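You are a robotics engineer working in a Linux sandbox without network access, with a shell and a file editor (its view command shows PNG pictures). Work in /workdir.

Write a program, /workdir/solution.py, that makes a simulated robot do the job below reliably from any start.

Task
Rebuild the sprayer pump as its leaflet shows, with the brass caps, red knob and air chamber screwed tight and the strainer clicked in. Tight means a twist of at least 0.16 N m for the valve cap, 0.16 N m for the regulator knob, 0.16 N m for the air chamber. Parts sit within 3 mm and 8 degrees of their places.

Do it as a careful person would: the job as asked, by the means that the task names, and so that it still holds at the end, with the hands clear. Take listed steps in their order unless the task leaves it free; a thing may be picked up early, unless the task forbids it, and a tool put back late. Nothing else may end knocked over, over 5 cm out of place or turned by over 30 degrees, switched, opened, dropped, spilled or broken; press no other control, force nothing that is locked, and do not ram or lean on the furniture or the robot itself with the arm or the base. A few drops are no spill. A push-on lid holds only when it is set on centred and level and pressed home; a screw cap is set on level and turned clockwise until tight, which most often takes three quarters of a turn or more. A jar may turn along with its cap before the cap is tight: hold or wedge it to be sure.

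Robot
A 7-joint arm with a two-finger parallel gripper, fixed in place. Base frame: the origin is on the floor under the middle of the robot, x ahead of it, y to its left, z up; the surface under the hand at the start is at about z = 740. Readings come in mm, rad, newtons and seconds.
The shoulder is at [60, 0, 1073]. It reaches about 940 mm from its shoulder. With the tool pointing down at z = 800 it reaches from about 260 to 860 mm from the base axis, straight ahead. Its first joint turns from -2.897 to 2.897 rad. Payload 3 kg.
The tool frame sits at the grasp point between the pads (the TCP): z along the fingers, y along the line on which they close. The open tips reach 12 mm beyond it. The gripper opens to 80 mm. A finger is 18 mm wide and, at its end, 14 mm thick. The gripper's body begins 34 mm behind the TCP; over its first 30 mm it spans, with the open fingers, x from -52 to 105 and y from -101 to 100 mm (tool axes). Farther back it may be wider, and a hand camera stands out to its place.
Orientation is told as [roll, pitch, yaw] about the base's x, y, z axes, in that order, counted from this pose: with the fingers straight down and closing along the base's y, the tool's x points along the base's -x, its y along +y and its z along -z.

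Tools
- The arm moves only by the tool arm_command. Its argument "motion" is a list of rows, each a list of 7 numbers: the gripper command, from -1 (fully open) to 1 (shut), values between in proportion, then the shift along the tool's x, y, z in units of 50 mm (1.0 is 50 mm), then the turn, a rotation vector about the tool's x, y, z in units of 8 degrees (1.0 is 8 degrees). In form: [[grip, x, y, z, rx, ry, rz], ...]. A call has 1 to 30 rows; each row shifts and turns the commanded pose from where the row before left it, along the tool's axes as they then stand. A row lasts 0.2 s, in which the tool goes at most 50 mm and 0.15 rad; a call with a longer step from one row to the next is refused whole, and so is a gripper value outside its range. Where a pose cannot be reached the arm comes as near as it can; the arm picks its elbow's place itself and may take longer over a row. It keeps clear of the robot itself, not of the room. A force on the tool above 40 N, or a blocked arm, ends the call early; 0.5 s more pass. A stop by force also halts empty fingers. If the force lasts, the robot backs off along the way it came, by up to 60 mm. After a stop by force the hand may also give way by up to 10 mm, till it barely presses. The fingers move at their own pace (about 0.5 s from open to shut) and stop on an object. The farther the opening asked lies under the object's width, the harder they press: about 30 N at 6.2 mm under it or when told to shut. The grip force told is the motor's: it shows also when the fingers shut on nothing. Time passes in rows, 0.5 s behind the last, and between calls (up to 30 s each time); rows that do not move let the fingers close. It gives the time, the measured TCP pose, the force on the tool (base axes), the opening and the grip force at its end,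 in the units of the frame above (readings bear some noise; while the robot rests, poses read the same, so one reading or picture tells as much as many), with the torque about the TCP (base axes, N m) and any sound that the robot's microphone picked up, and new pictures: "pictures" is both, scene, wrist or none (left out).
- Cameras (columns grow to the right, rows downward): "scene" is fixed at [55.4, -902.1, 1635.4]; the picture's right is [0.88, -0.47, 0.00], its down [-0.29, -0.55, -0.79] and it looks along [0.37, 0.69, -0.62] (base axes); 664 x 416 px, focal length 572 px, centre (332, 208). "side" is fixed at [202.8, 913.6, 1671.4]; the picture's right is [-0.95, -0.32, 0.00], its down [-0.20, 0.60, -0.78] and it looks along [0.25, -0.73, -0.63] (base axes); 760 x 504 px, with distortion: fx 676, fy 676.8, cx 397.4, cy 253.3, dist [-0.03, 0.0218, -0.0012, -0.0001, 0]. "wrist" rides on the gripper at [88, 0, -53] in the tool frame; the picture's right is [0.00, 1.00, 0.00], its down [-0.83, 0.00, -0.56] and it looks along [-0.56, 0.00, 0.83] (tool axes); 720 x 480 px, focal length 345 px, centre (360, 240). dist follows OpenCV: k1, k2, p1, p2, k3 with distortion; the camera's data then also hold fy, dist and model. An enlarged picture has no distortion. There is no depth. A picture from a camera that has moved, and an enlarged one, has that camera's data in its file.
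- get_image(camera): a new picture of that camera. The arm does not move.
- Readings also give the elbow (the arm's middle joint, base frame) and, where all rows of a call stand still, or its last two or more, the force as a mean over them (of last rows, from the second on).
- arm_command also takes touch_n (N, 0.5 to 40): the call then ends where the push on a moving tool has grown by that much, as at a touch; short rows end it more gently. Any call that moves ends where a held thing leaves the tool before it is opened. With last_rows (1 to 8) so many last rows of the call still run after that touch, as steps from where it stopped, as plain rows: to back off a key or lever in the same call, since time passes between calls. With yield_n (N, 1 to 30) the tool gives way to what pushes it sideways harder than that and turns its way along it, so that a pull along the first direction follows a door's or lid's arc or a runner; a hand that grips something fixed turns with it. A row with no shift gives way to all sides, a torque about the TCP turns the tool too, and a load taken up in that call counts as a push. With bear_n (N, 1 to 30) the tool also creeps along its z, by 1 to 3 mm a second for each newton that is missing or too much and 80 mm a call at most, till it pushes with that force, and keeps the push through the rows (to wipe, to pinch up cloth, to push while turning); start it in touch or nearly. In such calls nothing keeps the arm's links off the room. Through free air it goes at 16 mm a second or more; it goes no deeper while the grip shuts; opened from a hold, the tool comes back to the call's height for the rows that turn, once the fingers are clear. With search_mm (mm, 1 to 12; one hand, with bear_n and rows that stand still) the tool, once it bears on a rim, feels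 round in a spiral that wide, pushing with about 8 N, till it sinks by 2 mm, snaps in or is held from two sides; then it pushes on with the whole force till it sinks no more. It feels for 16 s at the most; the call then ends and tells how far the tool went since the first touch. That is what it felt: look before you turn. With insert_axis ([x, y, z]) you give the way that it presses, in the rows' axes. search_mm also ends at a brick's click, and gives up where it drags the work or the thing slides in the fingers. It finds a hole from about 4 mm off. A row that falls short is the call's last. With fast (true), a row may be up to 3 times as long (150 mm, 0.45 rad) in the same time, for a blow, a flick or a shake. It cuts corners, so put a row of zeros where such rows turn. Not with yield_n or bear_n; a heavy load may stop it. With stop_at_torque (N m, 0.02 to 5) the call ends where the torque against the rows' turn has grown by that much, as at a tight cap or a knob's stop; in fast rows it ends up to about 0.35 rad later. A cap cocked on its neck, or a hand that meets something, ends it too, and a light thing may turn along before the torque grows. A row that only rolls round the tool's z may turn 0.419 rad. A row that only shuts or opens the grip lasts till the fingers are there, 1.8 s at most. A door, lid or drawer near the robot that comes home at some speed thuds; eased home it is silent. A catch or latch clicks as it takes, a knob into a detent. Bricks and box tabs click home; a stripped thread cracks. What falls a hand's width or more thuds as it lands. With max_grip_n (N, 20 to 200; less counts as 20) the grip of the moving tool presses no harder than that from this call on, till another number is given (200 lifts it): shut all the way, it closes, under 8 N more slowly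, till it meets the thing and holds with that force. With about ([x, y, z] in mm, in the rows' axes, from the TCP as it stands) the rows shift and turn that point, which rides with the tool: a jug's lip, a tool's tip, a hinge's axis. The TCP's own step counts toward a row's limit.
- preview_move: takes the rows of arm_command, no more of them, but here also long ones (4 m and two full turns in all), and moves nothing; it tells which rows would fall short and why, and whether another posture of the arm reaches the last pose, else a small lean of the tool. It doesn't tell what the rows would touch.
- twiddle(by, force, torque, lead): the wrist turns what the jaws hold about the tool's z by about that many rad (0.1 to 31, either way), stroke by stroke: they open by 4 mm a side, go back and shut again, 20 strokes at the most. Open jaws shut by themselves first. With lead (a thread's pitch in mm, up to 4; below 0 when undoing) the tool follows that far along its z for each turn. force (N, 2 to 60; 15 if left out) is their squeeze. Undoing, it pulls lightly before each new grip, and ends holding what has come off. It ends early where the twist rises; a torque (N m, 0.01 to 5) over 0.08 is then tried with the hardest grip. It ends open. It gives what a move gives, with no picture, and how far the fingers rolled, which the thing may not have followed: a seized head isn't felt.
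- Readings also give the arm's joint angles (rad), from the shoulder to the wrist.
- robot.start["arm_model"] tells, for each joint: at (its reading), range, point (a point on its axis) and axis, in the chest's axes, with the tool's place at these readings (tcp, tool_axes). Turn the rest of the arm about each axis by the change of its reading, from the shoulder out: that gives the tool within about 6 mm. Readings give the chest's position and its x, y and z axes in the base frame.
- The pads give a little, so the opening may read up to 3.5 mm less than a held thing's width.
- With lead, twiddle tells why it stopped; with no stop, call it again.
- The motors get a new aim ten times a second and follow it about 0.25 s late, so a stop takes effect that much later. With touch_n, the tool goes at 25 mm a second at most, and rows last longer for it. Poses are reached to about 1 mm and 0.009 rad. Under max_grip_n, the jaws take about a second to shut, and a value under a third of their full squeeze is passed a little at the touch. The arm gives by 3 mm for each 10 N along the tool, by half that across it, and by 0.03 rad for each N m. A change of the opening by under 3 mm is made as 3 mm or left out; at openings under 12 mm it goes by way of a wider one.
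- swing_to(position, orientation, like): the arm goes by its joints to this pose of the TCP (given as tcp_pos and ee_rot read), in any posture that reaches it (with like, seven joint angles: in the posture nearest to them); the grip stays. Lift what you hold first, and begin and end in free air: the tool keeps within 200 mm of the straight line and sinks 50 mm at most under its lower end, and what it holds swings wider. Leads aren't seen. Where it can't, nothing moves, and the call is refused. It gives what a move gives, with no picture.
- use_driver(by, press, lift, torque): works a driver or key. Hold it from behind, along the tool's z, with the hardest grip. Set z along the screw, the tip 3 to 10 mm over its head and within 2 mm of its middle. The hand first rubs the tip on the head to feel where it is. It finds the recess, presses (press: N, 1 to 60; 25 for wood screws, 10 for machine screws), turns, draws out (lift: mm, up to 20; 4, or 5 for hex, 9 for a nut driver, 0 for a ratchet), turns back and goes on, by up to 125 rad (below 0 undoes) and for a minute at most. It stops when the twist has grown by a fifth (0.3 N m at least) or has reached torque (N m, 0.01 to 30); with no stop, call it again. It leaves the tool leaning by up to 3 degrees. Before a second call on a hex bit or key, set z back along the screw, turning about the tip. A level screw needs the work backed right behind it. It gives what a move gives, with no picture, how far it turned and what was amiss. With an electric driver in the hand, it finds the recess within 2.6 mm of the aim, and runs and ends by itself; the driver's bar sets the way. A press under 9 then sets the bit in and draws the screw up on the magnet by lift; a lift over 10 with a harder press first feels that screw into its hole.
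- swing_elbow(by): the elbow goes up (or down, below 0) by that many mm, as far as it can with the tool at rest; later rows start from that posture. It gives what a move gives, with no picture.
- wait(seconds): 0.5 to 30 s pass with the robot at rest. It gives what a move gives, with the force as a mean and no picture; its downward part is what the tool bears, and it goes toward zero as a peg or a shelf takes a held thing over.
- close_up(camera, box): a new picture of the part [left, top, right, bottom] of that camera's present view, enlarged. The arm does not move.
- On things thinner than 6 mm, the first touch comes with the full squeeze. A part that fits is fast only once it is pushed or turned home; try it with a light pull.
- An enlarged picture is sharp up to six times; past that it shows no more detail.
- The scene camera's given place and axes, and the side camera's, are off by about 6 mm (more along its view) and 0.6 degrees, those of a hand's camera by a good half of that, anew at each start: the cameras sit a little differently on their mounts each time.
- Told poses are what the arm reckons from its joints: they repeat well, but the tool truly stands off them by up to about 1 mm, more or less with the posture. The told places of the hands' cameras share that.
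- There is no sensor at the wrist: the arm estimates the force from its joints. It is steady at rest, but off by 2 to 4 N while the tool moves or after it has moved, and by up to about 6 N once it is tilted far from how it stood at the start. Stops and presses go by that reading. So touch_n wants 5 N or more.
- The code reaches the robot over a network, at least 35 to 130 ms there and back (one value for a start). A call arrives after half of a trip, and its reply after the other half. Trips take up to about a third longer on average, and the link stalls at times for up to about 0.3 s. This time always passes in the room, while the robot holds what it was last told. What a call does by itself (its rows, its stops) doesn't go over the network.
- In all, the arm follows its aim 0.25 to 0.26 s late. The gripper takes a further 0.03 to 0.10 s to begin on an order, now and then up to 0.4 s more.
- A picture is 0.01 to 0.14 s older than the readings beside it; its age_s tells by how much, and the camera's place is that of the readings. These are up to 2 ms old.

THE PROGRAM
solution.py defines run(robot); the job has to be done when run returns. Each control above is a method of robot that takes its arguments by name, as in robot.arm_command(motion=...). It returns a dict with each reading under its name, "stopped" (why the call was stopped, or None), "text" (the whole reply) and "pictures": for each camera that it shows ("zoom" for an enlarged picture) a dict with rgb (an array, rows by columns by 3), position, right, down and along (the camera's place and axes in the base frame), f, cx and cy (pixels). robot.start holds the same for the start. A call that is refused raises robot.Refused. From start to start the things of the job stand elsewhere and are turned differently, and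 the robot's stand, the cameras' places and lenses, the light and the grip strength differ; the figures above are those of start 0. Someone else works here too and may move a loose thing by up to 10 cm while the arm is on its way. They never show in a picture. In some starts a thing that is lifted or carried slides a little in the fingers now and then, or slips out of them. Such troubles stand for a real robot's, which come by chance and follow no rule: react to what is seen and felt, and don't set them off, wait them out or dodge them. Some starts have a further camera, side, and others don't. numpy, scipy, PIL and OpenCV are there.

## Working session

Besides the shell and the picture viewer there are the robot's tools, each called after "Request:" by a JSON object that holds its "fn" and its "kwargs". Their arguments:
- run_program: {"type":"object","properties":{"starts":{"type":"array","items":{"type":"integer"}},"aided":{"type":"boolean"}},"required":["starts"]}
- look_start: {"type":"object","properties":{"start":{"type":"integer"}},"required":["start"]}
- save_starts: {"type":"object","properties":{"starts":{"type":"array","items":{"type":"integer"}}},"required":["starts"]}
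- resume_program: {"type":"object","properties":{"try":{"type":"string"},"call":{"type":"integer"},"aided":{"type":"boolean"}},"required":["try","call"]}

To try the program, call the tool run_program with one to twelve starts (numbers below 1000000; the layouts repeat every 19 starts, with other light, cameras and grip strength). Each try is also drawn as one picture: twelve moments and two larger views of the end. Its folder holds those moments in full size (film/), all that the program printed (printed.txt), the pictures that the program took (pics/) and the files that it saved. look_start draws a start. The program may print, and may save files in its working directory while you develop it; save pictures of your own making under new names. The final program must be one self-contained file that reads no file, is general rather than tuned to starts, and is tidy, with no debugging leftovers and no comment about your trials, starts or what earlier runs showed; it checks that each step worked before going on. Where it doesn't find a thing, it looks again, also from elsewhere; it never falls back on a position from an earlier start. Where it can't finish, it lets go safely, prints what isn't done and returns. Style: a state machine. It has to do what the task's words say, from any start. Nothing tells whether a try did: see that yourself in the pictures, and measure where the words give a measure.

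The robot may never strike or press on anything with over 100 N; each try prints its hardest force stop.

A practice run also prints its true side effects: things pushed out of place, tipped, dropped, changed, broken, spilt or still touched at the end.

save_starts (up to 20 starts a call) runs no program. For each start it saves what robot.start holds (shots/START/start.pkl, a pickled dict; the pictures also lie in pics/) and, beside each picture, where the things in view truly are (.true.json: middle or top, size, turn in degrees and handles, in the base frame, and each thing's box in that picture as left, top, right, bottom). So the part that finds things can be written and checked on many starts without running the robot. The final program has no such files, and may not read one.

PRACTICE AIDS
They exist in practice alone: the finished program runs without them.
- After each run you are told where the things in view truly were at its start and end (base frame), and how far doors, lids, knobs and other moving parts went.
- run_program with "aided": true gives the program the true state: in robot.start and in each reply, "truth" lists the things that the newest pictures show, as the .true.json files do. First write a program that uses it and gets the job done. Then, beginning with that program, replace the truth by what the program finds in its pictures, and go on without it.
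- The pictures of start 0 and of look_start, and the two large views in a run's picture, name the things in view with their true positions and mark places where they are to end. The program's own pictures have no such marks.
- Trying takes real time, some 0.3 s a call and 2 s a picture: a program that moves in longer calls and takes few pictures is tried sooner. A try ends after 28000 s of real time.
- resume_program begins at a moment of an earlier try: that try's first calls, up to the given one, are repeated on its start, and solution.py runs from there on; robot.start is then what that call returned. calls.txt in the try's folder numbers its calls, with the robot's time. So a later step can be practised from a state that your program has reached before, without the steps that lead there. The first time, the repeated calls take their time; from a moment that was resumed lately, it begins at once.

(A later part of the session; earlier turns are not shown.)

```bash
cd /workdir && cat src/60_plan.py src/50_bench.py
```

```text
# ------------------------------------------------------------------------------------ planning

# How each kind is held to be fitted: the height of the fingertips over its foot, and its width there.
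FIT_HOLD = {SEAT: (4.5, 22.0), BALL: (4.0, 16.0), CAGE: (15.5, 22.0), CAP: (6.0, 36.8), PLUNGER: (14.0, 11.8),
            SPRING: (8.0, 20.6), KNOB: (16.0, 37.0), STRAINER: (33.5, 13.0), RING: (6.0, 7.0), CHAMBER: (38.0, 43.8)}
RING_WALL = 16.3        # the ring is pinched by its wall, this far from its middle
# The stretch of each kind, along its axis, by which it is moved about the table.
WAIST = {SEAT: (0.5, 8.5), BALL: (5.5, 10.5), CAGE: (1.0, 21.0), CAP: (1.0, 21.0), PLUNGER: (0.5, 10.0),
         SPRING: (1.0, 21.0), KNOB: (2.0, 38.0), STRAINER: (22.0, 31.0), RING: (0.0, 4.0), CHAMBER: (2.0, 58.0)}
# How far each kind may lean when it is let go and still come to stand, or to lie.
STANDS_FROM = {SEAT: 0.8, CAGE: 0.45, CAP: 0.6, PLUNGER: 0.6, SPRING: 0.45, KNOB: 0.35, STRAINER: 0.08, CHAMBER: 0.08}
LIES_FROM = {CAGE: 0.45, CAP: 0.3, KNOB: 0.45}
MARGINS = (7.0, 4.5, 2.5, 1.0)
PITCHES = np.arange(-5, 12) * 0.1
PAD_SPOTS = np.array([(0.0, 0.0, 1.0), (0.0, 0.0, 7.0), (-5.0, 0.0, 8.5), (3.0, 0.0, 9.5), (6.0, 0.0, 9.5)])
HAND_BODY = np.vstack([lattice((-32.0, -102.0, -100.0), (32.0, 102.0, -34.0), 13.0),
                       lattice((-25.0, -32.0, -40.0), (25.0, 25.0, 4.0), 12.0) @ CAMERA_AXES.T + CAMERA_AT,
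                       lattice((32.0, -15.0, -110.0), (80.0, 15.0, -68.0), 15.0),
                       lattice((-52.0, -40.0, -110.0), (-32.0, 40.0, -44.0), 13.0)])


@lru_cache(maxsize=64)
def hand_points(opening):
    """Points all over the hand, in the tool's frame."""
    finger = np.vstack([lattice((-9.0, 0.0, -5.0), (9.0, 14.0, TIP), 4.7)] + [
        lattice((-10.0, 0.0, z), (10.0, 14.0 + (-5.0 - z) * 0.68, z), 6.0) for z in (-11.0, -18.0, -26.0)])
    finger = finger + (0.0, opening / 2, 0.0)
    return np.vstack([finger, finger * (1.0, -1.0, 1.0), HAND_BODY])


def placed(points, pose):
    return pose[:3] + points @ tool_axes(*pose[3:]).T


def lowest_tip(pitch):
    """How far the fingertips reach below the TCP."""
    return TIP * np.cos(pitch) + 9.0 * abs(np.sin(pitch))


def in_hand(part, pos, axes):
    """A part's place in the tool's frame."""
    return replace(part, centre=(part.centre - pos) @ axes, axis=part.axis @ axes)


def in_room(held, pos, axes):
    return replace(held, centre=pos + axes @ held.centre, axis=axes @ held.axis)


def yaws_round(point, step=np.radians(10.0)):
    """All yaws, the most comfortable at a point first."""
    turns = np.arange(-np.pi, np.pi, step) + YAW_MIDDLE
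    return bearing(point) + turns[np.argsort(abs(turns))]


def yaw_at(point, yaw):
    """The same yaw, counted so that the last joint gets to it at a point."""
    middle = bearing(point) + YAW_MIDDLE
    return middle + wrap(yaw - middle)


class Purpose(Enum):
    FIT = auto()        # the part goes straight to the pump
    STAND = auto()      # it is stood up on the table
    LAY = auto()        # it is upside down, and is laid on its side to be stood up next
    SHIFT = auto()      # it is put where it is easier to get at


@lru_cache(maxsize=None)
def hand_depth(pitch):
    """How far the hand's body reaches below the TCP."""
    return -np.min(HAND_BODY @ tool_axes(0.0, pitch)[2])


def resting_height(held, pitch):
    """The height of the TCP over the table at which a held part, or else the fingertips, all but touch it."""
    return max(0.3 - in_room(held, np.zeros(3), tool_axes(0.0, pitch)).bottom, 1.5 + lowest_tip(pitch))


def turned_pitches(held, purpose):
    """The pitches from which a held part would come to stand, or to lie, each with its lean; the surest first."""
    exact, leeway, drop = np.arctan2(held.axis[0], -held.axis[2]), STANDS_FROM[held.kind], 0.0
    if purpose is Purpose.LAY:
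        exact, leeway, drop = exact - np.copysign(np.pi / 2, exact), LIES_FROM[held.kind], 6.0
    for lean in np.arange(0.0, leeway + 0.01, 0.04):
        pitch = exact - np.sign(exact) * lean
        if -0.7 < pitch < 1.25 and hand_depth(round(pitch, 2)) + 3.0 < resting_height(held, pitch) + drop:
            yield pitch, lean


@dataclass
class Grasp:
    purpose: Purpose
    pose: np.ndarray
    span: float         # the part's width between the pads
    merit: float
    opening: float      # between the fingers as they go down round the part


class Planner:
    """Finds grasps, places and ways on which the arm touches nothing."""

    def __init__(self, kinematics, bench):
        self.kinematics, self.bench = kinematics, bench
        self.thorough = False       # whether to search finely, and to make do with hardly any room

    def terrains(self, blocks):
        return {margin: Terrain(self.bench.pump, blocks, margin) for margin in MARGINS + (0.1,) * self.thorough}

    def reaches(self, pose, terrain):
        """The joint angles for a pose, if there are any that keep the wrist and forearm clear."""
        joints = self.kinematics.solve(pose)
        return joints if joints is not None and terrain.shortfall(self.kinematics.links(joints)) <= 0 else None

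    def best(self, grasps, terrains, accept=lambda grasp: True):
        """The best of some grasps, by merit and by the room round the open fingers."""
        rated = []
        for grasp in grasps:
            if self.kinematics.too_far(grasp.pose):
                continue
            fitting = []
            for margin, terrain in reversed(terrains.items()):
                opening = min(round(grasp.opening + 2.0 * np.clip(margin + 1.5, 2.0, 6.0)), 80)
                if terrain.shortfall(placed(hand_points(opening), grasp.pose)) > 0:
                    break
                fitting = [replace(grasp, merit=grasp.merit + 3.0 * np.log(margin), opening=opening)]
            rated += fitting
        for grasp in sorted(rated, key=lambda g: -g.merit)[:250]:
            if self.reaches(grasp.pose, terrains[MARGINS[1]]) is not None and accept(grasp):
                return grasp
        return None

    def grasp(self, part, near_yaw=None, shift_only=False, without=()):
        """The best way to pick a part up, or None."""
        terrains = self.terrains(self.bench.blocks([part, *without]))

        def comfort(yaw):
            return -0.4 * abs(yaw - bearing(part.centre)) + (near_yaw is not None and abs(yaw - near_yaw) < 0.12)

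        grasp = None
        if part.kind is RING or (part.upright and not shift_only):
            grasp = self.best(self.from_above(part, Purpose.SHIFT if shift_only else Purpose.FIT, comfort), terrains,
                              lambda g: self.kinematics.solve(g.pose + (*level(bearing(g.pose)) * 10.0, 0.0, 0.0)) is not None)
        elif not shift_only:
            grasp = self.best(self.turning(part, comfort), terrains)
        return grasp or self.best(self.slanted(part, Purpose.SHIFT, comfort) + self.endwise(part, comfort), terrains)

    def blockers(self, part):
        """The loose parts that must go before a part can be picked up, the nearest first."""
        others = sorted((other for other in self.bench.loose if other is not part), key=lambda o: apart(o.centre, part.centre))
        for other in others[:5]:
            if self.grasp(part, without=[other]) is not None:
                return [other]
        grasp = self.grasp(part, without=others)
        if grasp is None:
            return []
        points = np.vstack([placed(hand_points(grasp.opening), grasp.pose), self.kinematics.links(self.kinematics.solve(grasp.pose))])
        return [other for other in others if Terrain(self.bench.pump, self.bench.blocks_of(other), MARGINS[1]).shortfall(points) > 0]

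    def from_above(self, part, purpose, comfort):
        """Grasps with the fingers straight down, as a part is held to be fitted."""
        tips, span = FIT_HOLD[part.kind]
        pos = part.at(max(tips, self.bench.pump.origin[2] + 1.3 - part.bottom) + TIP)
        return [Grasp(purpose, make_pose(pos + tool_axes(yaw)[:, 1] * aside, yaw), span, comfort(yaw), span)
                for yaw in yaws_round(pos) for aside in ((RING_WALL, -RING_WALL) if part.kind is RING else (0.0,))]

    def slanted(self, part, purpose, comfort):
        """Grasps at any slant that take a part by its waist. To shift a lying one, they may be a little askew."""
        (low, high), span = WAIST[part.kind], 2.0 * part.kind.radius
        waist = np.array([part.at(height) for height in np.linspace(low, high, 29)])
        spots = waist[[14, 22] if high - low < 30.0 else [3, 11, 17, 22, 27]]
        if part.lying:
            skews = (0.0, -0.2, 0.2, -0.4, 0.4) if purpose is Purpose.SHIFT else (0.0,)
            along = np.arctan2(part.axis[1], part.axis[0])
            yaws = [(yaw_at(part.centre, along + turn + skew), abs(skew)) for turn in (0.0, np.pi) for skew in skews]
        else:
            yaws = [(yaw, 0.0) for yaw in yaws_round(part.centre, np.radians(3.0 if self.thorough else 10.0))]
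        floor, points, grasps = part.bottom, part.points(), []
        for (yaw, skew), pitch in product(yaws, PITCHES):
            axes, room = tool_axes(yaw, pitch), span / np.cos(skew) + 18.0 * np.tan(skew)
            if self.kinematics.too_far(make_pose(part.centre - 15.0 * axes[:, 2], yaw, pitch)):
                continue
            merit = comfort(yaw) - 5.0 * skew - max(2.0 * pitch, -6.0 * pitch) * (purpose is Purpose.SHIFT)
            for spot, on_pad in product(spots, PAD_SPOTS * (np.copysign(1.0, pitch), 1.0, 1.0)):
                pos = spot - axes @ on_pad
                pos[2] = max(pos[2], floor + 2.0 + lowest_tip(pitch))
                x, _, z = ((waist - pos) @ axes).T
                covered = np.mean((abs(x) < 8.5) & (z > -5.0) & (z < TIP - 1.0)) * (high - low)
                if covered >= 3.5 and np.min((points - pos) @ axes[:, 2]) > -30.0:
                    hold = 0.3 * min(covered, 12.0) - 0.06 * on_pad[2] - 0.05 * apart(spot, part.centre)
                    grasps.append(Grasp(purpose, make_pose(pos, yaw, pitch), span, merit + hold, room))
        return grasps

    def endwise(self, part, comfort):
        """Grasps that take a lying part by its ends. The pads sit off its axis, to bear on a hollow foot's wall."""
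        yaws = [yaw_at(part.centre, np.arctan2(part.axis[1], part.axis[0]) + turn) for turn in (-np.pi / 2, np.pi / 2)]
        return [Grasp(Purpose.SHIFT, make_pose(part.centre - tool_axes(yaw, pitch) @ (-4.0, 0.0, 8.0), yaw, pitch),
                      part.kind.height, comfort(yaw) - 4.0 - 2.0 * abs(pitch), part.kind.height)
                for yaw, pitch in product(yaws, PITCHES) if part.lying]

    def turning(self, part, comfort):
        """Grasps from which a lying part can be stood up, or one that is upside down be laid on its side."""
        grasps = []
        for grasp in self.slanted(part, Purpose.LAY if part.inverted else Purpose.STAND, comfort):
            held = in_hand(part, grasp.pose[:3], tool_axes(*grasp.pose[3:]))
            for _, lean in islice(turned_pitches(held, grasp.purpose), 1):
                grasps.append(replace(grasp, merit=grasp.merit - 3.0 * lean))
        return grasps

    def put_down(self, held, purpose, now):
        """The pose in which to let a held part go, at a clear spot within easy reach."""
        pump = self.bench.pump
        room, clear = self.bench.terrain(32.0), self.bench.terrain(5.0)
        spots = [pump.place((x, y, 0.0)) for x in np.arange(-310.0, 0.0, 25.0) for y in np.arange(-380.0, 381.0, 25.0)]
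        spots = [spot for spot in spots if 430.0 < np.hypot(*spot[:2]) < 690.0
                 and room.shortfall(spot + UP * 33.0 + np.vstack([circle(12) * held.kind.radius, np.zeros(3)])) <= 0]
        spots.sort(key=lambda spot: apart(spot, now) + 0.7 * apart(spot, pump.origin))
        pitches = [now[4]] if purpose is Purpose.SHIFT else [pitch for pitch, _ in turned_pitches(held, purpose)]
        points, dead_ends = hand_points(round(2.0 * held.kind.radius + 14.0)), 0
        for pitch, spot in product(pitches, spots[:60]):
            height = max(resting_height(held, pitch), hand_depth(round(pitch, 2)) + 2.0 if purpose is Purpose.LAY else 0.0)
            for yaw in sorted(yaws_round(spot, np.radians(20.0)), key=lambda y: abs(y - bearing(spot) - now[3] + bearing(now))):
                pose = make_pose(at_height(spot - tool_axes(yaw, pitch) @ held.centre, spot[2] + height), yaw, pitch)
                if clear.shortfall(placed(points, pose)) > 0 or self.reaches(pose, clear) is None:
                    continue
                part = self.come_to_rest(in_room(held, pose[:3], tool_axes(yaw, pitch)), purpose)
                if dead_ends < 40 and not self.leads_on(part):
                    dead_ends += 1
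                elif self.route(now, pose, 2.0 * held.kind.radius, held):
                    return pose
        raise Trouble("there is no room to put the part down")

    def leads_on(self, part):
        """Whether a part that is put down can be taken for its next handling."""
        if part.upright:
            return True
        return self.best(self.turning(part, lambda yaw: 0.0), self.terrains(self.bench.blocks())) is not None

    def come_to_rest(self, part, purpose):
        axis = UP if purpose is Purpose.STAND else part.laid() if purpose is Purpose.LAY else part.axis
        return replace(Part.resting(part.kind, part.centre, axis, self.bench.pump.origin[2]), trust=1.0)

    def stance(self, held, foot, opening, near_yaw):
        """The best upright pose that brings a held part's foot to a place on the pump, with room to open the fingers."""
        blocks = [block for block in self.bench.blocks() if apart(block.middle, self.bench.pump.local(foot)) > 5.0]
        stances = [Grasp(Purpose.FIT, make_pose(foot - tool_axes(yaw) @ held.at(0.0), yaw), opening,
                         -0.4 * abs(yaw - near_yaw) - 0.3 * abs(yaw - bearing(foot)), opening - 5.0) for yaw in yaws_round(foot)]
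        stance = self.best(stances, self.terrains(blocks))
        if stance is None:
            raise Trouble("there is no room for the hand at the port")
        return stance.pose

    def look_pose(self, spot, yaw, opening, height, off):
        """A pose from which the hand camera looks down on a spot, from as near as it can to a level offset."""
        terrain = self.bench.airway()
        back = -level(bearing(spot))
        stances = [(yaw, 0.3), (yaw, 0.6), (bearing(spot), 0.3), (bearing(spot) + np.pi, 0.6), (bearing(spot), 0.0)]
        for aside, rise, (yaw, pitch) in product((0.0, 45.0, 90.0, 140.0), (0.0, 50.0, 100.0), stances):
            eye = spot + off + back * aside + UP * (height + rise)
            pose = camera_pose(eye, yaw, pitch)
            x, y, z = (spot - eye) @ tool_axes(yaw, pitch) @ CAMERA_AXES
            if (abs(x) < 0.6 * z and -0.42 * z < y < 0.05 * z and not self.kinematics.too_far(pose - (*back * 12.0, 0, 0))
                    and terrain.shortfall(placed(hand_points(round(opening)), pose)) <= 0 and self.reaches(pose, terrain) is not None):
                return pose
        raise Trouble("there is no place to look from")

    def route(self, start, goal, opening, held=None):
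        """Poses that lead from start up, across and down to goal, as low as is safe; or None."""
        terrain = self.bench.airway()
        points = hand_points(round(opening))
        points = points if held is None else np.vstack([points, held.points()])

        def drawn_in(pose):
            return pose - (*level(bearing(pose)) * max(np.hypot(*pose[:2]) - 600.0, 0.0), 0.0, 0.0)

        def upright(pose):
            return make_pose(drawn_in(pose)[:3], pose[3])

        best = None
        for via in ([], [drawn_in(start)], [drawn_in(goal)], [drawn_in(start), drawn_in(goal)],
                    [upright(start), upright(goal)], [drawn_in(start), upright(start), upright(goal), drawn_in(goal)]):
            poses = self.skim([start, *via, goal], points, terrain)
            if poses is not None:
                rise = max(pose[2] for pose in poses) - max(start[2], goal[2], poses[0][2], poses[-1][2])
                if best is None or rise < best[0]:
                    best = (rise, poses)
                if rise < 70.0:
                    break
        return None if best is None else best[1]

    def skim(self, waypoints, points, terrain):
        """Poses along waypoints, each raised till it clears the terrain; None if one is out of reach."""
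        poses = [waypoints[0]]
        for a, b in zip(waypoints, waypoints[1:]):
            count = int(np.ceil(max(apart(a, b) / 14.0, np.hypot(*(b - a)[3:]) / 0.066, 1.0)))
            poses += [a + (b - a) * (i + 1) / count for i in range(count)]
        poses = np.array(poses)
        joints, needs = self.kinematics.solve(poses[0]), []
        for pose, turn in zip(poses, np.gradient(poses[:, 3] - bearing(poses.T))):
            pose = raised(pose, max(terrain.shortfall(placed(points, pose)), 0.0))
            joints = self.kinematics.solve(pose, joints)
            if joints is None or (joints[5] < 0.25 and abs(pose[4]) > 0.05 and abs(turn) > 0.015):
                return None             # a slanted tool that turns on a straight wrist would flip it
            needs.append(pose[2] + max(terrain.shortfall(self.kinematics.links(joints)), 0.0))
        steps = abs(np.subtract.outer(np.arange(len(poses)), np.arange(len(poses))))
        poses[:, 2] = np.max(np.array(needs) - 9.0 * np.maximum(steps - 2, 0), axis=1)
        return [*poses[:-1:2], poses[-1]]

class Terrain:
    """The heights of all that stands on the table, widened by a margin."""
    CORNER, SIZE = np.array([-600.0, -800.0]), (1600, 1100)

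    def __init__(self, pump, blocks, margin, floor=1.2):
        self.pump = pump
        self.heights = np.full(self.SIZE, floor, np.float32)
        for block in sorted(blocks, key=lambda b: b.top):
            paint(self.heights, block.points(margin)[:24, :2] - self.CORNER, float(max(block.top + margin, floor)))

    def shortfall(self, points):
        """By how much points must be raised to be clear; 0 or less if they are."""
        local = self.pump.local(points)
        columns, rows = np.round(np.clip(local[:, :2] - self.CORNER, 0, np.subtract(self.SIZE[::-1], 1))).astype(int).T
        return float(np.max(self.heights[rows, columns] - local[:, 2]))


@dataclass
class Bench:
    """What is known of the table: the pump, the parts fitted to it and the loose ones."""
    pump: Pump
    leaflet: Leaflet = field(default_factory=Leaflet)
    loose: list = field(default_factory=list)
    fitted: list = field(default_factory=list)
    refuted: list = field(default_factory=list)     # parts that a close look did not find where they seemed to be
    upset: set = field(default_factory=set)         # kinds of which a part has been out of the hand's control

    def blocks_of(self, part):
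        blocks, axis = [], part.axis @ turn_z(self.pump.heading)
        for _, profile in part.kind.pieces:
            low, high, radius = profile[0][0], profile[-1][0], max(r for _, r in profile)
            middle = self.pump.local(part.at((low + high) / 2))
            top = self.pump.local(part.rings(profile, 16))[:, 2].max()
            run = np.hypot(*axis[:2]) * (high - low) / 2
            rounding = radius * abs(axis[2])
            blocks.append(Block(middle[:2], (run, radius - rounding), rounding, top, turn=np.arctan2(axis[1], axis[0])))
        return blocks

    def blocks(self, without=()):
        parts = [block for part in self.loose + self.fitted if part not in without for block in self.blocks_of(part)]
        return FIXTURES + OTHER_JOBS + self.leaflet.blocks() + parts

    def terrain(self, margin, without=()):
        return Terrain(self.pump, self.blocks(without), margin)

    def airway(self):
        """The terrain for travel, which also keeps over loose parts that are not where they were seen."""
        return Terrain(self.pump, self.blocks(), margin=12.0, floor=49.0)

    def sight(self, view, opening):
        """A view in which all but the loose parts is accounted for."""
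        sight = Sight(view, opening)
        for block in FIXTURES:
            if block.colours:
                sight.ignore(self.pump.place(block.points()), block.colours)
        for part in self.fitted:
            sight.ignore(part.points())
        for points in [self.leaflet.points()] + [block.points() for block in OTHER_JOBS[:2]]:
            sight.hidden |= sight.covered(self.pump.place(points), 1.5)
        grid = np.stack(np.meshgrid(np.arange(view.width), np.arange(view.height)), axis=-1)
        spots = self.pump.local(view.on_plane(grid, self.pump.origin[2]))[..., :2]
        sight.hidden |= np.any((spots < TABLE_AREA[0]) | (spots > TABLE_AREA[1]), axis=-1)
        return sight

    def hide_foreground(self, sight, part):
        """Rules out those pixels of a sight in which something may stand in front of a part."""
        others = [block for other in self.loose + self.fitted if other is not part for block in self.blocks_of(other)]
        eye = sight.view.eye
        for block in FIXTURES + others:
            points = self.pump.place(block.points())
            nearer = np.min((points - part.centre) @ unit(at_height(part.centre - eye, 0.0))) < 0.0
            if nearer and points[:, 2].max() > part.bottom + 2.0 and apart(points.mean(axis=0), part.centre) < 150.0:
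                sight.hidden |= sight.covered(points, 1.0)

    def floor_at(self, view, pixel, rise):
        """The height of what a part rests on, if its middle is seen at a pixel and lies so far above that."""
        for block in (RING_BAR, RACK, RED_PLATE):
            floor = self.pump.origin[2] + block.top
            if block.holds(self.pump.local(view.on_plane(pixel, floor + rise)), 3.0):
                return floor
        return self.pump.origin[2]

    def update(self, sight):
        """Takes in what a sight shows of the loose parts: they may be new, moved or gone."""
        self.loose = [part for part in self.loose if sight.shown_share(part) < 0.9 or sight.colour_share(part) > 0.25]
        for part in self.loose:
            if sight.shown_share(part) < 0.7:
                sight.ignore(part.points())
        for part in find_parts(sight, self):
            if part.match < 0.48 or sight.shown_share(part) < 0.4:
                continue
            part.trust = part.match * sight.shown_share(part) ** 2 * sight.view.scale(part.centre) ** 0.3
            if any(overlap(part, other) and part.trust < 1.15 * other.trust for other in self.refuted):
                continue
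            rivals = [other for other in self.loose if overlap(part, other)]
            if all(part.trust > other.trust or sight.colour_share(other) < 0.5 < sight.shown_share(other) for other in rivals):
                self.swap(rivals, [part])

    def swap(self, old, new=()):
        self.loose = [part for part in self.loose if part not in old] + list(new)

    def left(self, kind):
        return kind.count - sum(part.kind is kind for part in self.fitted)

    def unfitted(self):
        return [kind for kind in KINDS if self.left(kind)]

    def stock(self, kind):
        """The loose parts of a kind, as many as there should be, the surest first."""
        parts = [part for part in self.loose if part.kind is kind]
        return sorted(parts, key=lambda part: -part.trust)[:self.left(kind)]

    def missing(self):
        return [kind for kind in KINDS if len(self.stock(kind)) < self.left(kind)]


def overlap(a, b):
    """Whether two parts would stand in each other, so that they must be one thing."""
    spines = [np.array([part.at(height) for height in np.linspace(0.25, 0.75, 4) * part.kind.height])[:, :2] for part in (a, b)]
    gap = np.linalg.norm(spines[0][:, None] - spines[1], axis=-1).min()
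    return gap < 0.6 * sum(min(max(r for _, r in profile) for _, profile in part.kind.pieces) for part in (a, b))
```

```bash
cd /workdir && cat src/35_parts.py src/30_view.py; cat dev/log.py; cat build.sh
```

```text
# ----------------------------------------------------------------------------------- the parts

def drum(radius, low, high, bevel=0.8):
    return (low, radius - bevel), (low + bevel, radius), (high - bevel, radius), (high, radius - bevel)


def dome(radius, middle, rise, first=0.0):
    return tuple((middle + rise * np.sin(a), radius * np.cos(a)) for a in np.arange(first, 1.51, 0.25))


@dataclass(frozen=True, eq=False)
class Kind:
    """A body of revolution, told from the end that goes into the pump first: its foot."""
    name: str
    count: int
    pieces: tuple           # convex pieces: (colour, profile of (height, radius))
    faces: tuple = ()       # discs on its ends: (colour, height, radius, 1 if they face up, else -1)
    lean: float = 0.0       # how its axis rises when it lies on its side
    core: float = 1.0       # the share of its size that shows its colour; the rest mirrors the table

    @cached_property
    def profile(self):
        return np.concatenate([profile for _, profile in self.pieces])

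    @cached_property
    def height(self):
        return self.profile[:, 0].max()

    @cached_property
    def radius(self):
        return self.profile[:, 1].max()


SEAT = Kind("valve seat", 4, (("blue", drum(11.0, 0.0, 9.0)),), (("any", 9.0, 5.5, 1), ("any", 0.0, 5.5, -1)))
BALL = Kind("valve ball", 4, (("steel", ((0.0, 0.1), *dome(8.0, 8.0, 8.0, first=-1.5), (16.0, 0.1))),), core=0.85)
CAGE = Kind("valve cage", 3, (("steel", drum(11.0, 0.0, 22.3)),),
            (("white", 22.3, 10.3, 1), ("dark", 22.4, 4.0, 1), ("white", 0.0, 10.3, -1), ("steel", -0.1, 9.0, -1)))
CAP = Kind("valve cap", 3, (("brass", drum(18.3, 0.0, 22.0)),), (("gleam", 22.0, 17.3, 1),))
PLUNGER = Kind("regulator plunger", 1, (("brass", drum(10.8, 0.0, 10.5)), ("brass", drum(5.9, 9.5, 29.0))),
               (("gleam", 10.5, 10.0, 1), ("gleam", 29.0, 5.0, 1)), lean=-0.25)
SPRING = Kind("regulator spring", 1, (("steel", drum(10.3, 0.0, 22.0)),),
              (("hollow", 22.0, 7.5, 1), ("hollow", 0.0, 7.5, -1)), core=0.94)
KNOB = Kind("regulator knob", 1, (("red", drum(18.6, 0.0, 40.0)),))
STRAINER = Kind("strainer", 1, (("mesh", ((0.0, 1.0),) + drum(10.7, 1.6, 22.0)), ("green", drum(14.9, 21.2, 31.4)),
                                ("green", drum(6.5, 30.0, 52.3, bevel=1.4))), lean=0.2)
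RING = Kind("sealing ring", 1, (("black", drum(19.9, 0.0, 4.0)),), (("any", 4.0, 15.5, 1),))
CHAMBER = Kind("air chamber", 1, (("steel", drum(20.8, 0.0, 13.5)),
                                  ("yellow", ((12.7, 21.0), (13.7, 21.9)) + dome(21.9, 59.4, 14.7))))
KINDS = (SEAT, BALL, CAGE, CAP, PLUNGER, SPRING, KNOB, STRAINER, RING, CHAMBER)


@dataclass(eq=False)
class Part:
    kind: Kind
    centre: np.ndarray
    axis: np.ndarray        # from its foot to its top
    match: float = 0.0      # how well it fitted the picture that it was found in, up to 1
    trust: float = 0.0      # the same, weighed by how good a picture of it that was

    @classmethod
    def resting(cls, kind, spot, axis, floor):
        part = cls(kind, np.array(spot, float), np.array(axis, float))
        part.centre[2] += floor - part.bottom
        return part

    def at(self, height):
        """The point of the axis at a height over the foot."""
        return self.centre + self.axis * (height - self.kind.height / 2)

    @property
    def bottom(self):
        heights, radii = self.kind.profile.T
        return self.at(0.0)[2] + np.min(heights * self.axis[2] - radii * np.hypot(*self.axis[:2]))

    @property
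    def upright(self):
        return self.axis[2] > 0.9

    @property
    def lying(self):
        return abs(self.axis[2]) < 0.7

    @property
    def inverted(self):
        return self.axis[2] < -0.9

    def laid(self):
        """Its axis once it has come to rest on its side."""
        return unit(at_height(self.axis, 0.0)) * np.cos(self.kind.lean) + UP * np.sin(self.kind.lean)

    def rings(self, profile, count=32):
        """Points round the axis, for each (height, radius) of a profile."""
        x, y, z = self.axis
        side = unit(np.array([-z, 0.0, x] if abs(z) > 0.7 else [y, -x, 0.0]))
        spokes = circle(count)[:, :2] @ [side, np.cross(self.axis, side)]
        return np.concatenate([self.at(height) + radius * spokes for height, radius in profile])

    def points(self, count=16):
        return self.rings(self.kind.profile, count)

    def coloured(self, profile, count):
        """Rings round as much of it as shows its colour, which is its upper part."""
        top = at_height(self.centre, 2.0 * self.centre[2] - self.bottom)
        return top + (self.rings(profile, count) - top) * self.kind.core

    def layers(self, eye):
        """The colours and points of its pieces and of the faces turned to an eye, farthest first."""
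        eye_height = (eye - self.at(0.0)) @ self.axis
        layers = [((profile[0][0] + profile[-1][0]) / 2, colour, profile) for colour, profile in self.kind.pieces]
        layers += [(height, colour, [(height, radius)]) for colour, height, radius, side in self.kind.faces
                   if (eye_height - height) * side > 0]
        layers.sort(key=lambda layer: -abs(layer[0] - eye_height))
        return [(colour, self.coloured(profile, 24)) for _, colour, profile in layers]

    def outline(self, view, spacing=1.0):
        """Points along its outline in a view, their outward normals there and their colours."""
        shells = [self.coloured(profile, 48) for _, profile in self.kind.pieces]
        shells = [points[hull(view.project(points))] for points in shells]
        borders = [view.project(points).astype(np.float32) for points in shells]
        found = []
        for (colour, _), loop, border in zip(self.kind.pieces, shells, borders):
            loop = np.vstack([loop, loop[:1]])
            run = np.r_[0.0, np.cumsum(np.linalg.norm(np.diff(view.project(loop), axis=0), axis=1))]
            stations = np.arange(0.0, run[-1], spacing * view.scale(self.centre))
            points = np.column_stack([np.interp(stations, run, column) for column in loop.T])
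            pixels = view.project(points)
            free = [all(other is border or cv2.pointPolygonTest(other, tuple(pixel), False) < 0 for other in borders)
                    for pixel in pixels]
            found.append((points[free], outward(pixels)[free], colour))
        return found


def hull(pixels):
    return cv2.convexHull(pixels.astype(np.float32), returnPoints=False)[:, 0]


def paint(canvas, pixels, value=1):
    """Fills the convex hull of pixels."""
    border = np.clip(pixels[hull(pixels)], -1e6, 1e6)
    cv2.fillConvexPoly(canvas, np.round(border * 16).astype(np.int32), value, shift=4)
    return canvas

# ------------------------------------------------------------------------------------ pictures

WOOD_TINT = np.array([0.24, -0.29])     # log(red / green), log(blue / green) of the table's top


class View:
    """A picture with its camera. mount is the camera's shift and turn from its told pose."""

    def __init__(self, picture, mount=np.zeros(6), cast=np.zeros(2)):
        self.picture, self.cast = picture, cast
        self.rgb = np.asarray(picture["rgb"], np.float32)
        self.height, self.width = self.rgb.shape[:2]
        self.f, self.centre = picture["f"], np.array([picture["cx"], picture["cy"]]) - 0.5
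        u, _, vt = np.linalg.svd(np.column_stack([picture[key] for key in ("right", "down", "along")]))
        self.told = u @ vt
        self.remount(mount)

    def remount(self, mount):
        self.eye = self.picture["position"] + self.told @ mount[:3]
        self.axes = self.told @ Rotation.from_rotvec(mount[3:]).as_matrix()

    def project(self, points):
        seen = (points - self.eye) @ self.axes
        return self.centre + self.f * seen[..., :2] / np.maximum(seen[..., 2:], 1.0)

    def rays(self, pixels):
        flat = (np.asarray(pixels, float) - self.centre) / self.f
        return np.concatenate([flat, np.ones_like(flat[..., :1])], axis=-1) @ self.axes.T

    def on_plane(self, pixels, z):
        rays = self.rays(pixels)
        return self.eye + rays * (z - self.eye[2]) / np.minimum(rays[..., 2:], -1e-3)

    def scale(self, point):
        """Pixels to the millimetre at a point."""
        return self.f / max((point - self.eye) @ self.axes[:, 2], 1.0)

    def shows(self, pixels, margin=2.0):
        return np.all((pixels > margin) & (pixels < np.array([self.width, self.height]) - 1 - margin), axis=-1)

    def tints(self, blur=0.8):
        """Redness, blueness (both without the camera's cast) and brightness of each pixel."""
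        logs = np.log(cv2.GaussianBlur(self.rgb, (0, 0), blur) + 8.0)
        return logs[..., 0] - logs[..., 1] - self.cast[0], logs[..., 2] - logs[..., 1] - self.cast[1], logs[..., 1]

    def colour_cast(self):
        red, blue, _ = self.tints()
        wood = (abs(red - WOOD_TINT[0]) < 0.13) & (abs(blue - WOOD_TINT[1]) < 0.18)
        return self.cast + [np.median(red[wood]), np.median(blue[wood])] - WOOD_TINT


def sample(image, pixels):
    return map_coordinates(image, [pixels[..., 1], pixels[..., 0]], order=1, mode="nearest")


def outward(ring):
    """The outward normals of a closed, convex line of pixels."""
    tangents = np.roll(ring, -1, axis=0) - np.roll(ring, 1, axis=0)
    normals = unit(np.column_stack([tangents[:, 1], -tangents[:, 0]]) + 1e-9)
    return normals * np.sign(np.sum((ring - ring.mean(axis=0)) * normals))


def probe(image, pixels, normals, reach, blur, ridge=False):
    """Finds the steepest rise, or the brightest ridge, within reach along each normal.

    Gives the pixels found and their strength, which is 0 where there is no peak within reach.
    """
    step, pad = 0.25, int(12 * blur)
    offsets = np.arange(-int(reach / step) - pad, int(reach / step) + pad + 1) * step
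    profiles = sample(image, pixels[:, None] + normals[:, None] * offsets[:, None])
    response = gaussian_filter1d(profiles, blur / step, axis=1, order=1) * blur / step
    if ridge:
        response = -np.gradient(response, axis=1) * blur / step
    response = response[:, pad:-pad]
    best = response.argmax(axis=1)
    strength = response.max(axis=1) * ((best > 0) & (best < response.shape[1] - 1))
    return pixels + normals * offsets[pad:-pad][best][:, None], strength


# ---- dev hooks
import pickle, traceback, zlib
_LOG=open('log.txt','w'); _TR=open('trace.txt','w'); _REC=[]
def L(*a): _LOG.write(' '.join(str(x) for x in a).replace(', ',',')+'\n'); _LOG.flush()
_print=print
def print(*a):
    if 'not done' not in str(a[0]): L('!!',_JOB[0].robot.n,*a); _print(str(a[0])[:110])
def R(x,n=1): return np.round(np.asarray(x,float),n).tolist()
KNOWN=('text','pictures','truth','stopped','joint angles','joints allow a turn about the tool\'s z of','elbow','chest position','chest axes','time_s','tcp_pos','ee_rot','wrist_force','ft_torque','opening','gripper_force','mean force','stops so far','strokes')
class Spy:
    def __init__(s,r): s.r=r; s.start=r.start; s.Refused=r.Refused; s.n=0; s.truth=[]
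    def __getattr__(s,name):
        def call(**k):
            rep=getattr(s.r,name)(**k); s.n+=1
            if rep.get('pictures'): s.truth=rep.get('truth') or []
            if 'tcp_pos' in rep:
                _TR.write(f"{s.n} {rep['time_s']} {name} {[a for a in k if a!='motion']} {rep['tcp_pos']} {rep['ee_rot']} o{rep['opening']} g{rep['gripper_force']} F{rep['wrist_force']} T{rep['ft_torque']} j{R(rep['joint angles'],2)}\n".replace(', ',',')); _TR.flush()
                ex={a:b for a,b in rep.items() if a not in KNOWN and not a.startswith('stopped in')}
                st=rep.get('stopped'); st=None if st and 'as much as was asked' in st else st
                if st or ex: L(f'  #{s.n} {name}',str(st)[:110],str(ex)[:260])
            return rep
        return call
def _near(job,kind,c):
    T=[t for t in job.robot.truth if t['name']==kind.name]
    t=min(T,key=lambda t:np.linalg.norm(np.array(t['centre'])-c)) if T else None
    return t if t and np.linalg.norm(np.array(t['centre'])-c)<40 else None
def _keep(self,what,p,v,t=None,**more):
    arm=self.arm; _REC.append(dict(what=what,n=self.robot.n,kind=p.kind.name,pic=v.picture,mount=self.mount,cast=self.cast,pos=arm.pos,axes=arm.axes,opening=arm.opening,centre=p.centre,axis=p.axis,truth=t,**more))
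def _note(self,what,sight=None):
    arm=self.arm; s=f'{what} z{arm.pos[2]:.1f} o{arm.opening} F{R(arm.force,0)}'
    if what=='pre':
        p=self.part; q,ag=fit_resting(p,[sight]); t=_near(self,q.kind,q.centre)
        s=f'pre {self.grasp.purpose.name} at{R(p.centre,0)} m{p.match:.2f} y{self.grasp.pose[3]-bearing(arm.pos):.1f} p{self.grasp.pose[4]:.1f} fit{R((q.centre-p.centre)[:2])} {ag:.2f} sh{sight.shown_share(p):.2f} co{sight.colour_share(p):.2f} truth{t and R(np.array(t["centre"])-p.centre)}'
        _keep(self,what,p,sight.view,t)
    if what=='exam':
        p=self.part; t=_near(self,p.kind,p.centre); _keep(self,what,p,sight.view,t)
        if p.upright and not (t and t['tilt']>20): return
        s=f'exam axis{R(p.axis)} m{p.match:.2f} truth{t and (R(np.array(t["centre"])-p.centre),t["tilt"])}'
    if what in ('over','down'):
        p=self.carried(); S=self.sight_of(p,8.0); t=_near(self,p.kind,p.centre)
        q,ag=fit_outline(p,[S],arm.axes.T[[0,2]],spread=1.0)
        s=f'{what} o{arm.opening} fit{R(((q.centre-p.centre)@arm.axes)[[0,2]])} {ag:.2f} sh{S.shown_share(p):.2f} co{S.colour_share(p):.2f} truth{t and (R((np.array(t["centre"])-p.centre)@arm.axes),t["tilt"])}'
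        _keep(self,what,p,S.view,t)
    if what.startswith('check'):
        p=self.fitted_part(); t=_near(self,p.kind,p.centre); s=f'{what} truth{t and (R(np.array(t["centre"])-p.centre),t["tilt"])}'
        _keep(self,'check',p,self.check_view,t)
    if what.startswith('tight'): s+=f' twist {arm.twist:.2f}'
    L(f'{arm.reply["time_s"]:.0f}s #{self.robot.n}',(self.part.kind.name.split()[-1] if self.part else ''),s)
Job.note=_note
_JOB=[None]
def setup(job): pass
def run(robot):
    job=_JOB[0]=Job(Spy(robot)); job.seed=zlib.crc32(np.asarray(robot.start['pictures']['wrist']['rgb']).tobytes()); setup(job)
    try: job.run()
    except Exception: L(traceback.format_exc()); _print(traceback.format_exc()[-400:])
    L('END',len(job.todo))
    pickle.dump(dict(rec=_REC,pump=job.bench and (job.bench.pump.origin,job.bench.pump.heading),leaflet=job.bench and (job.bench.leaflet.foot,job.bench.leaflet.turn)),open('rec.pkl','wb'))
#!/bin/bash
cd /workdir; cat src/*.py > dev/lib.py; cat dev/lib.py "$@" > solution.py
```

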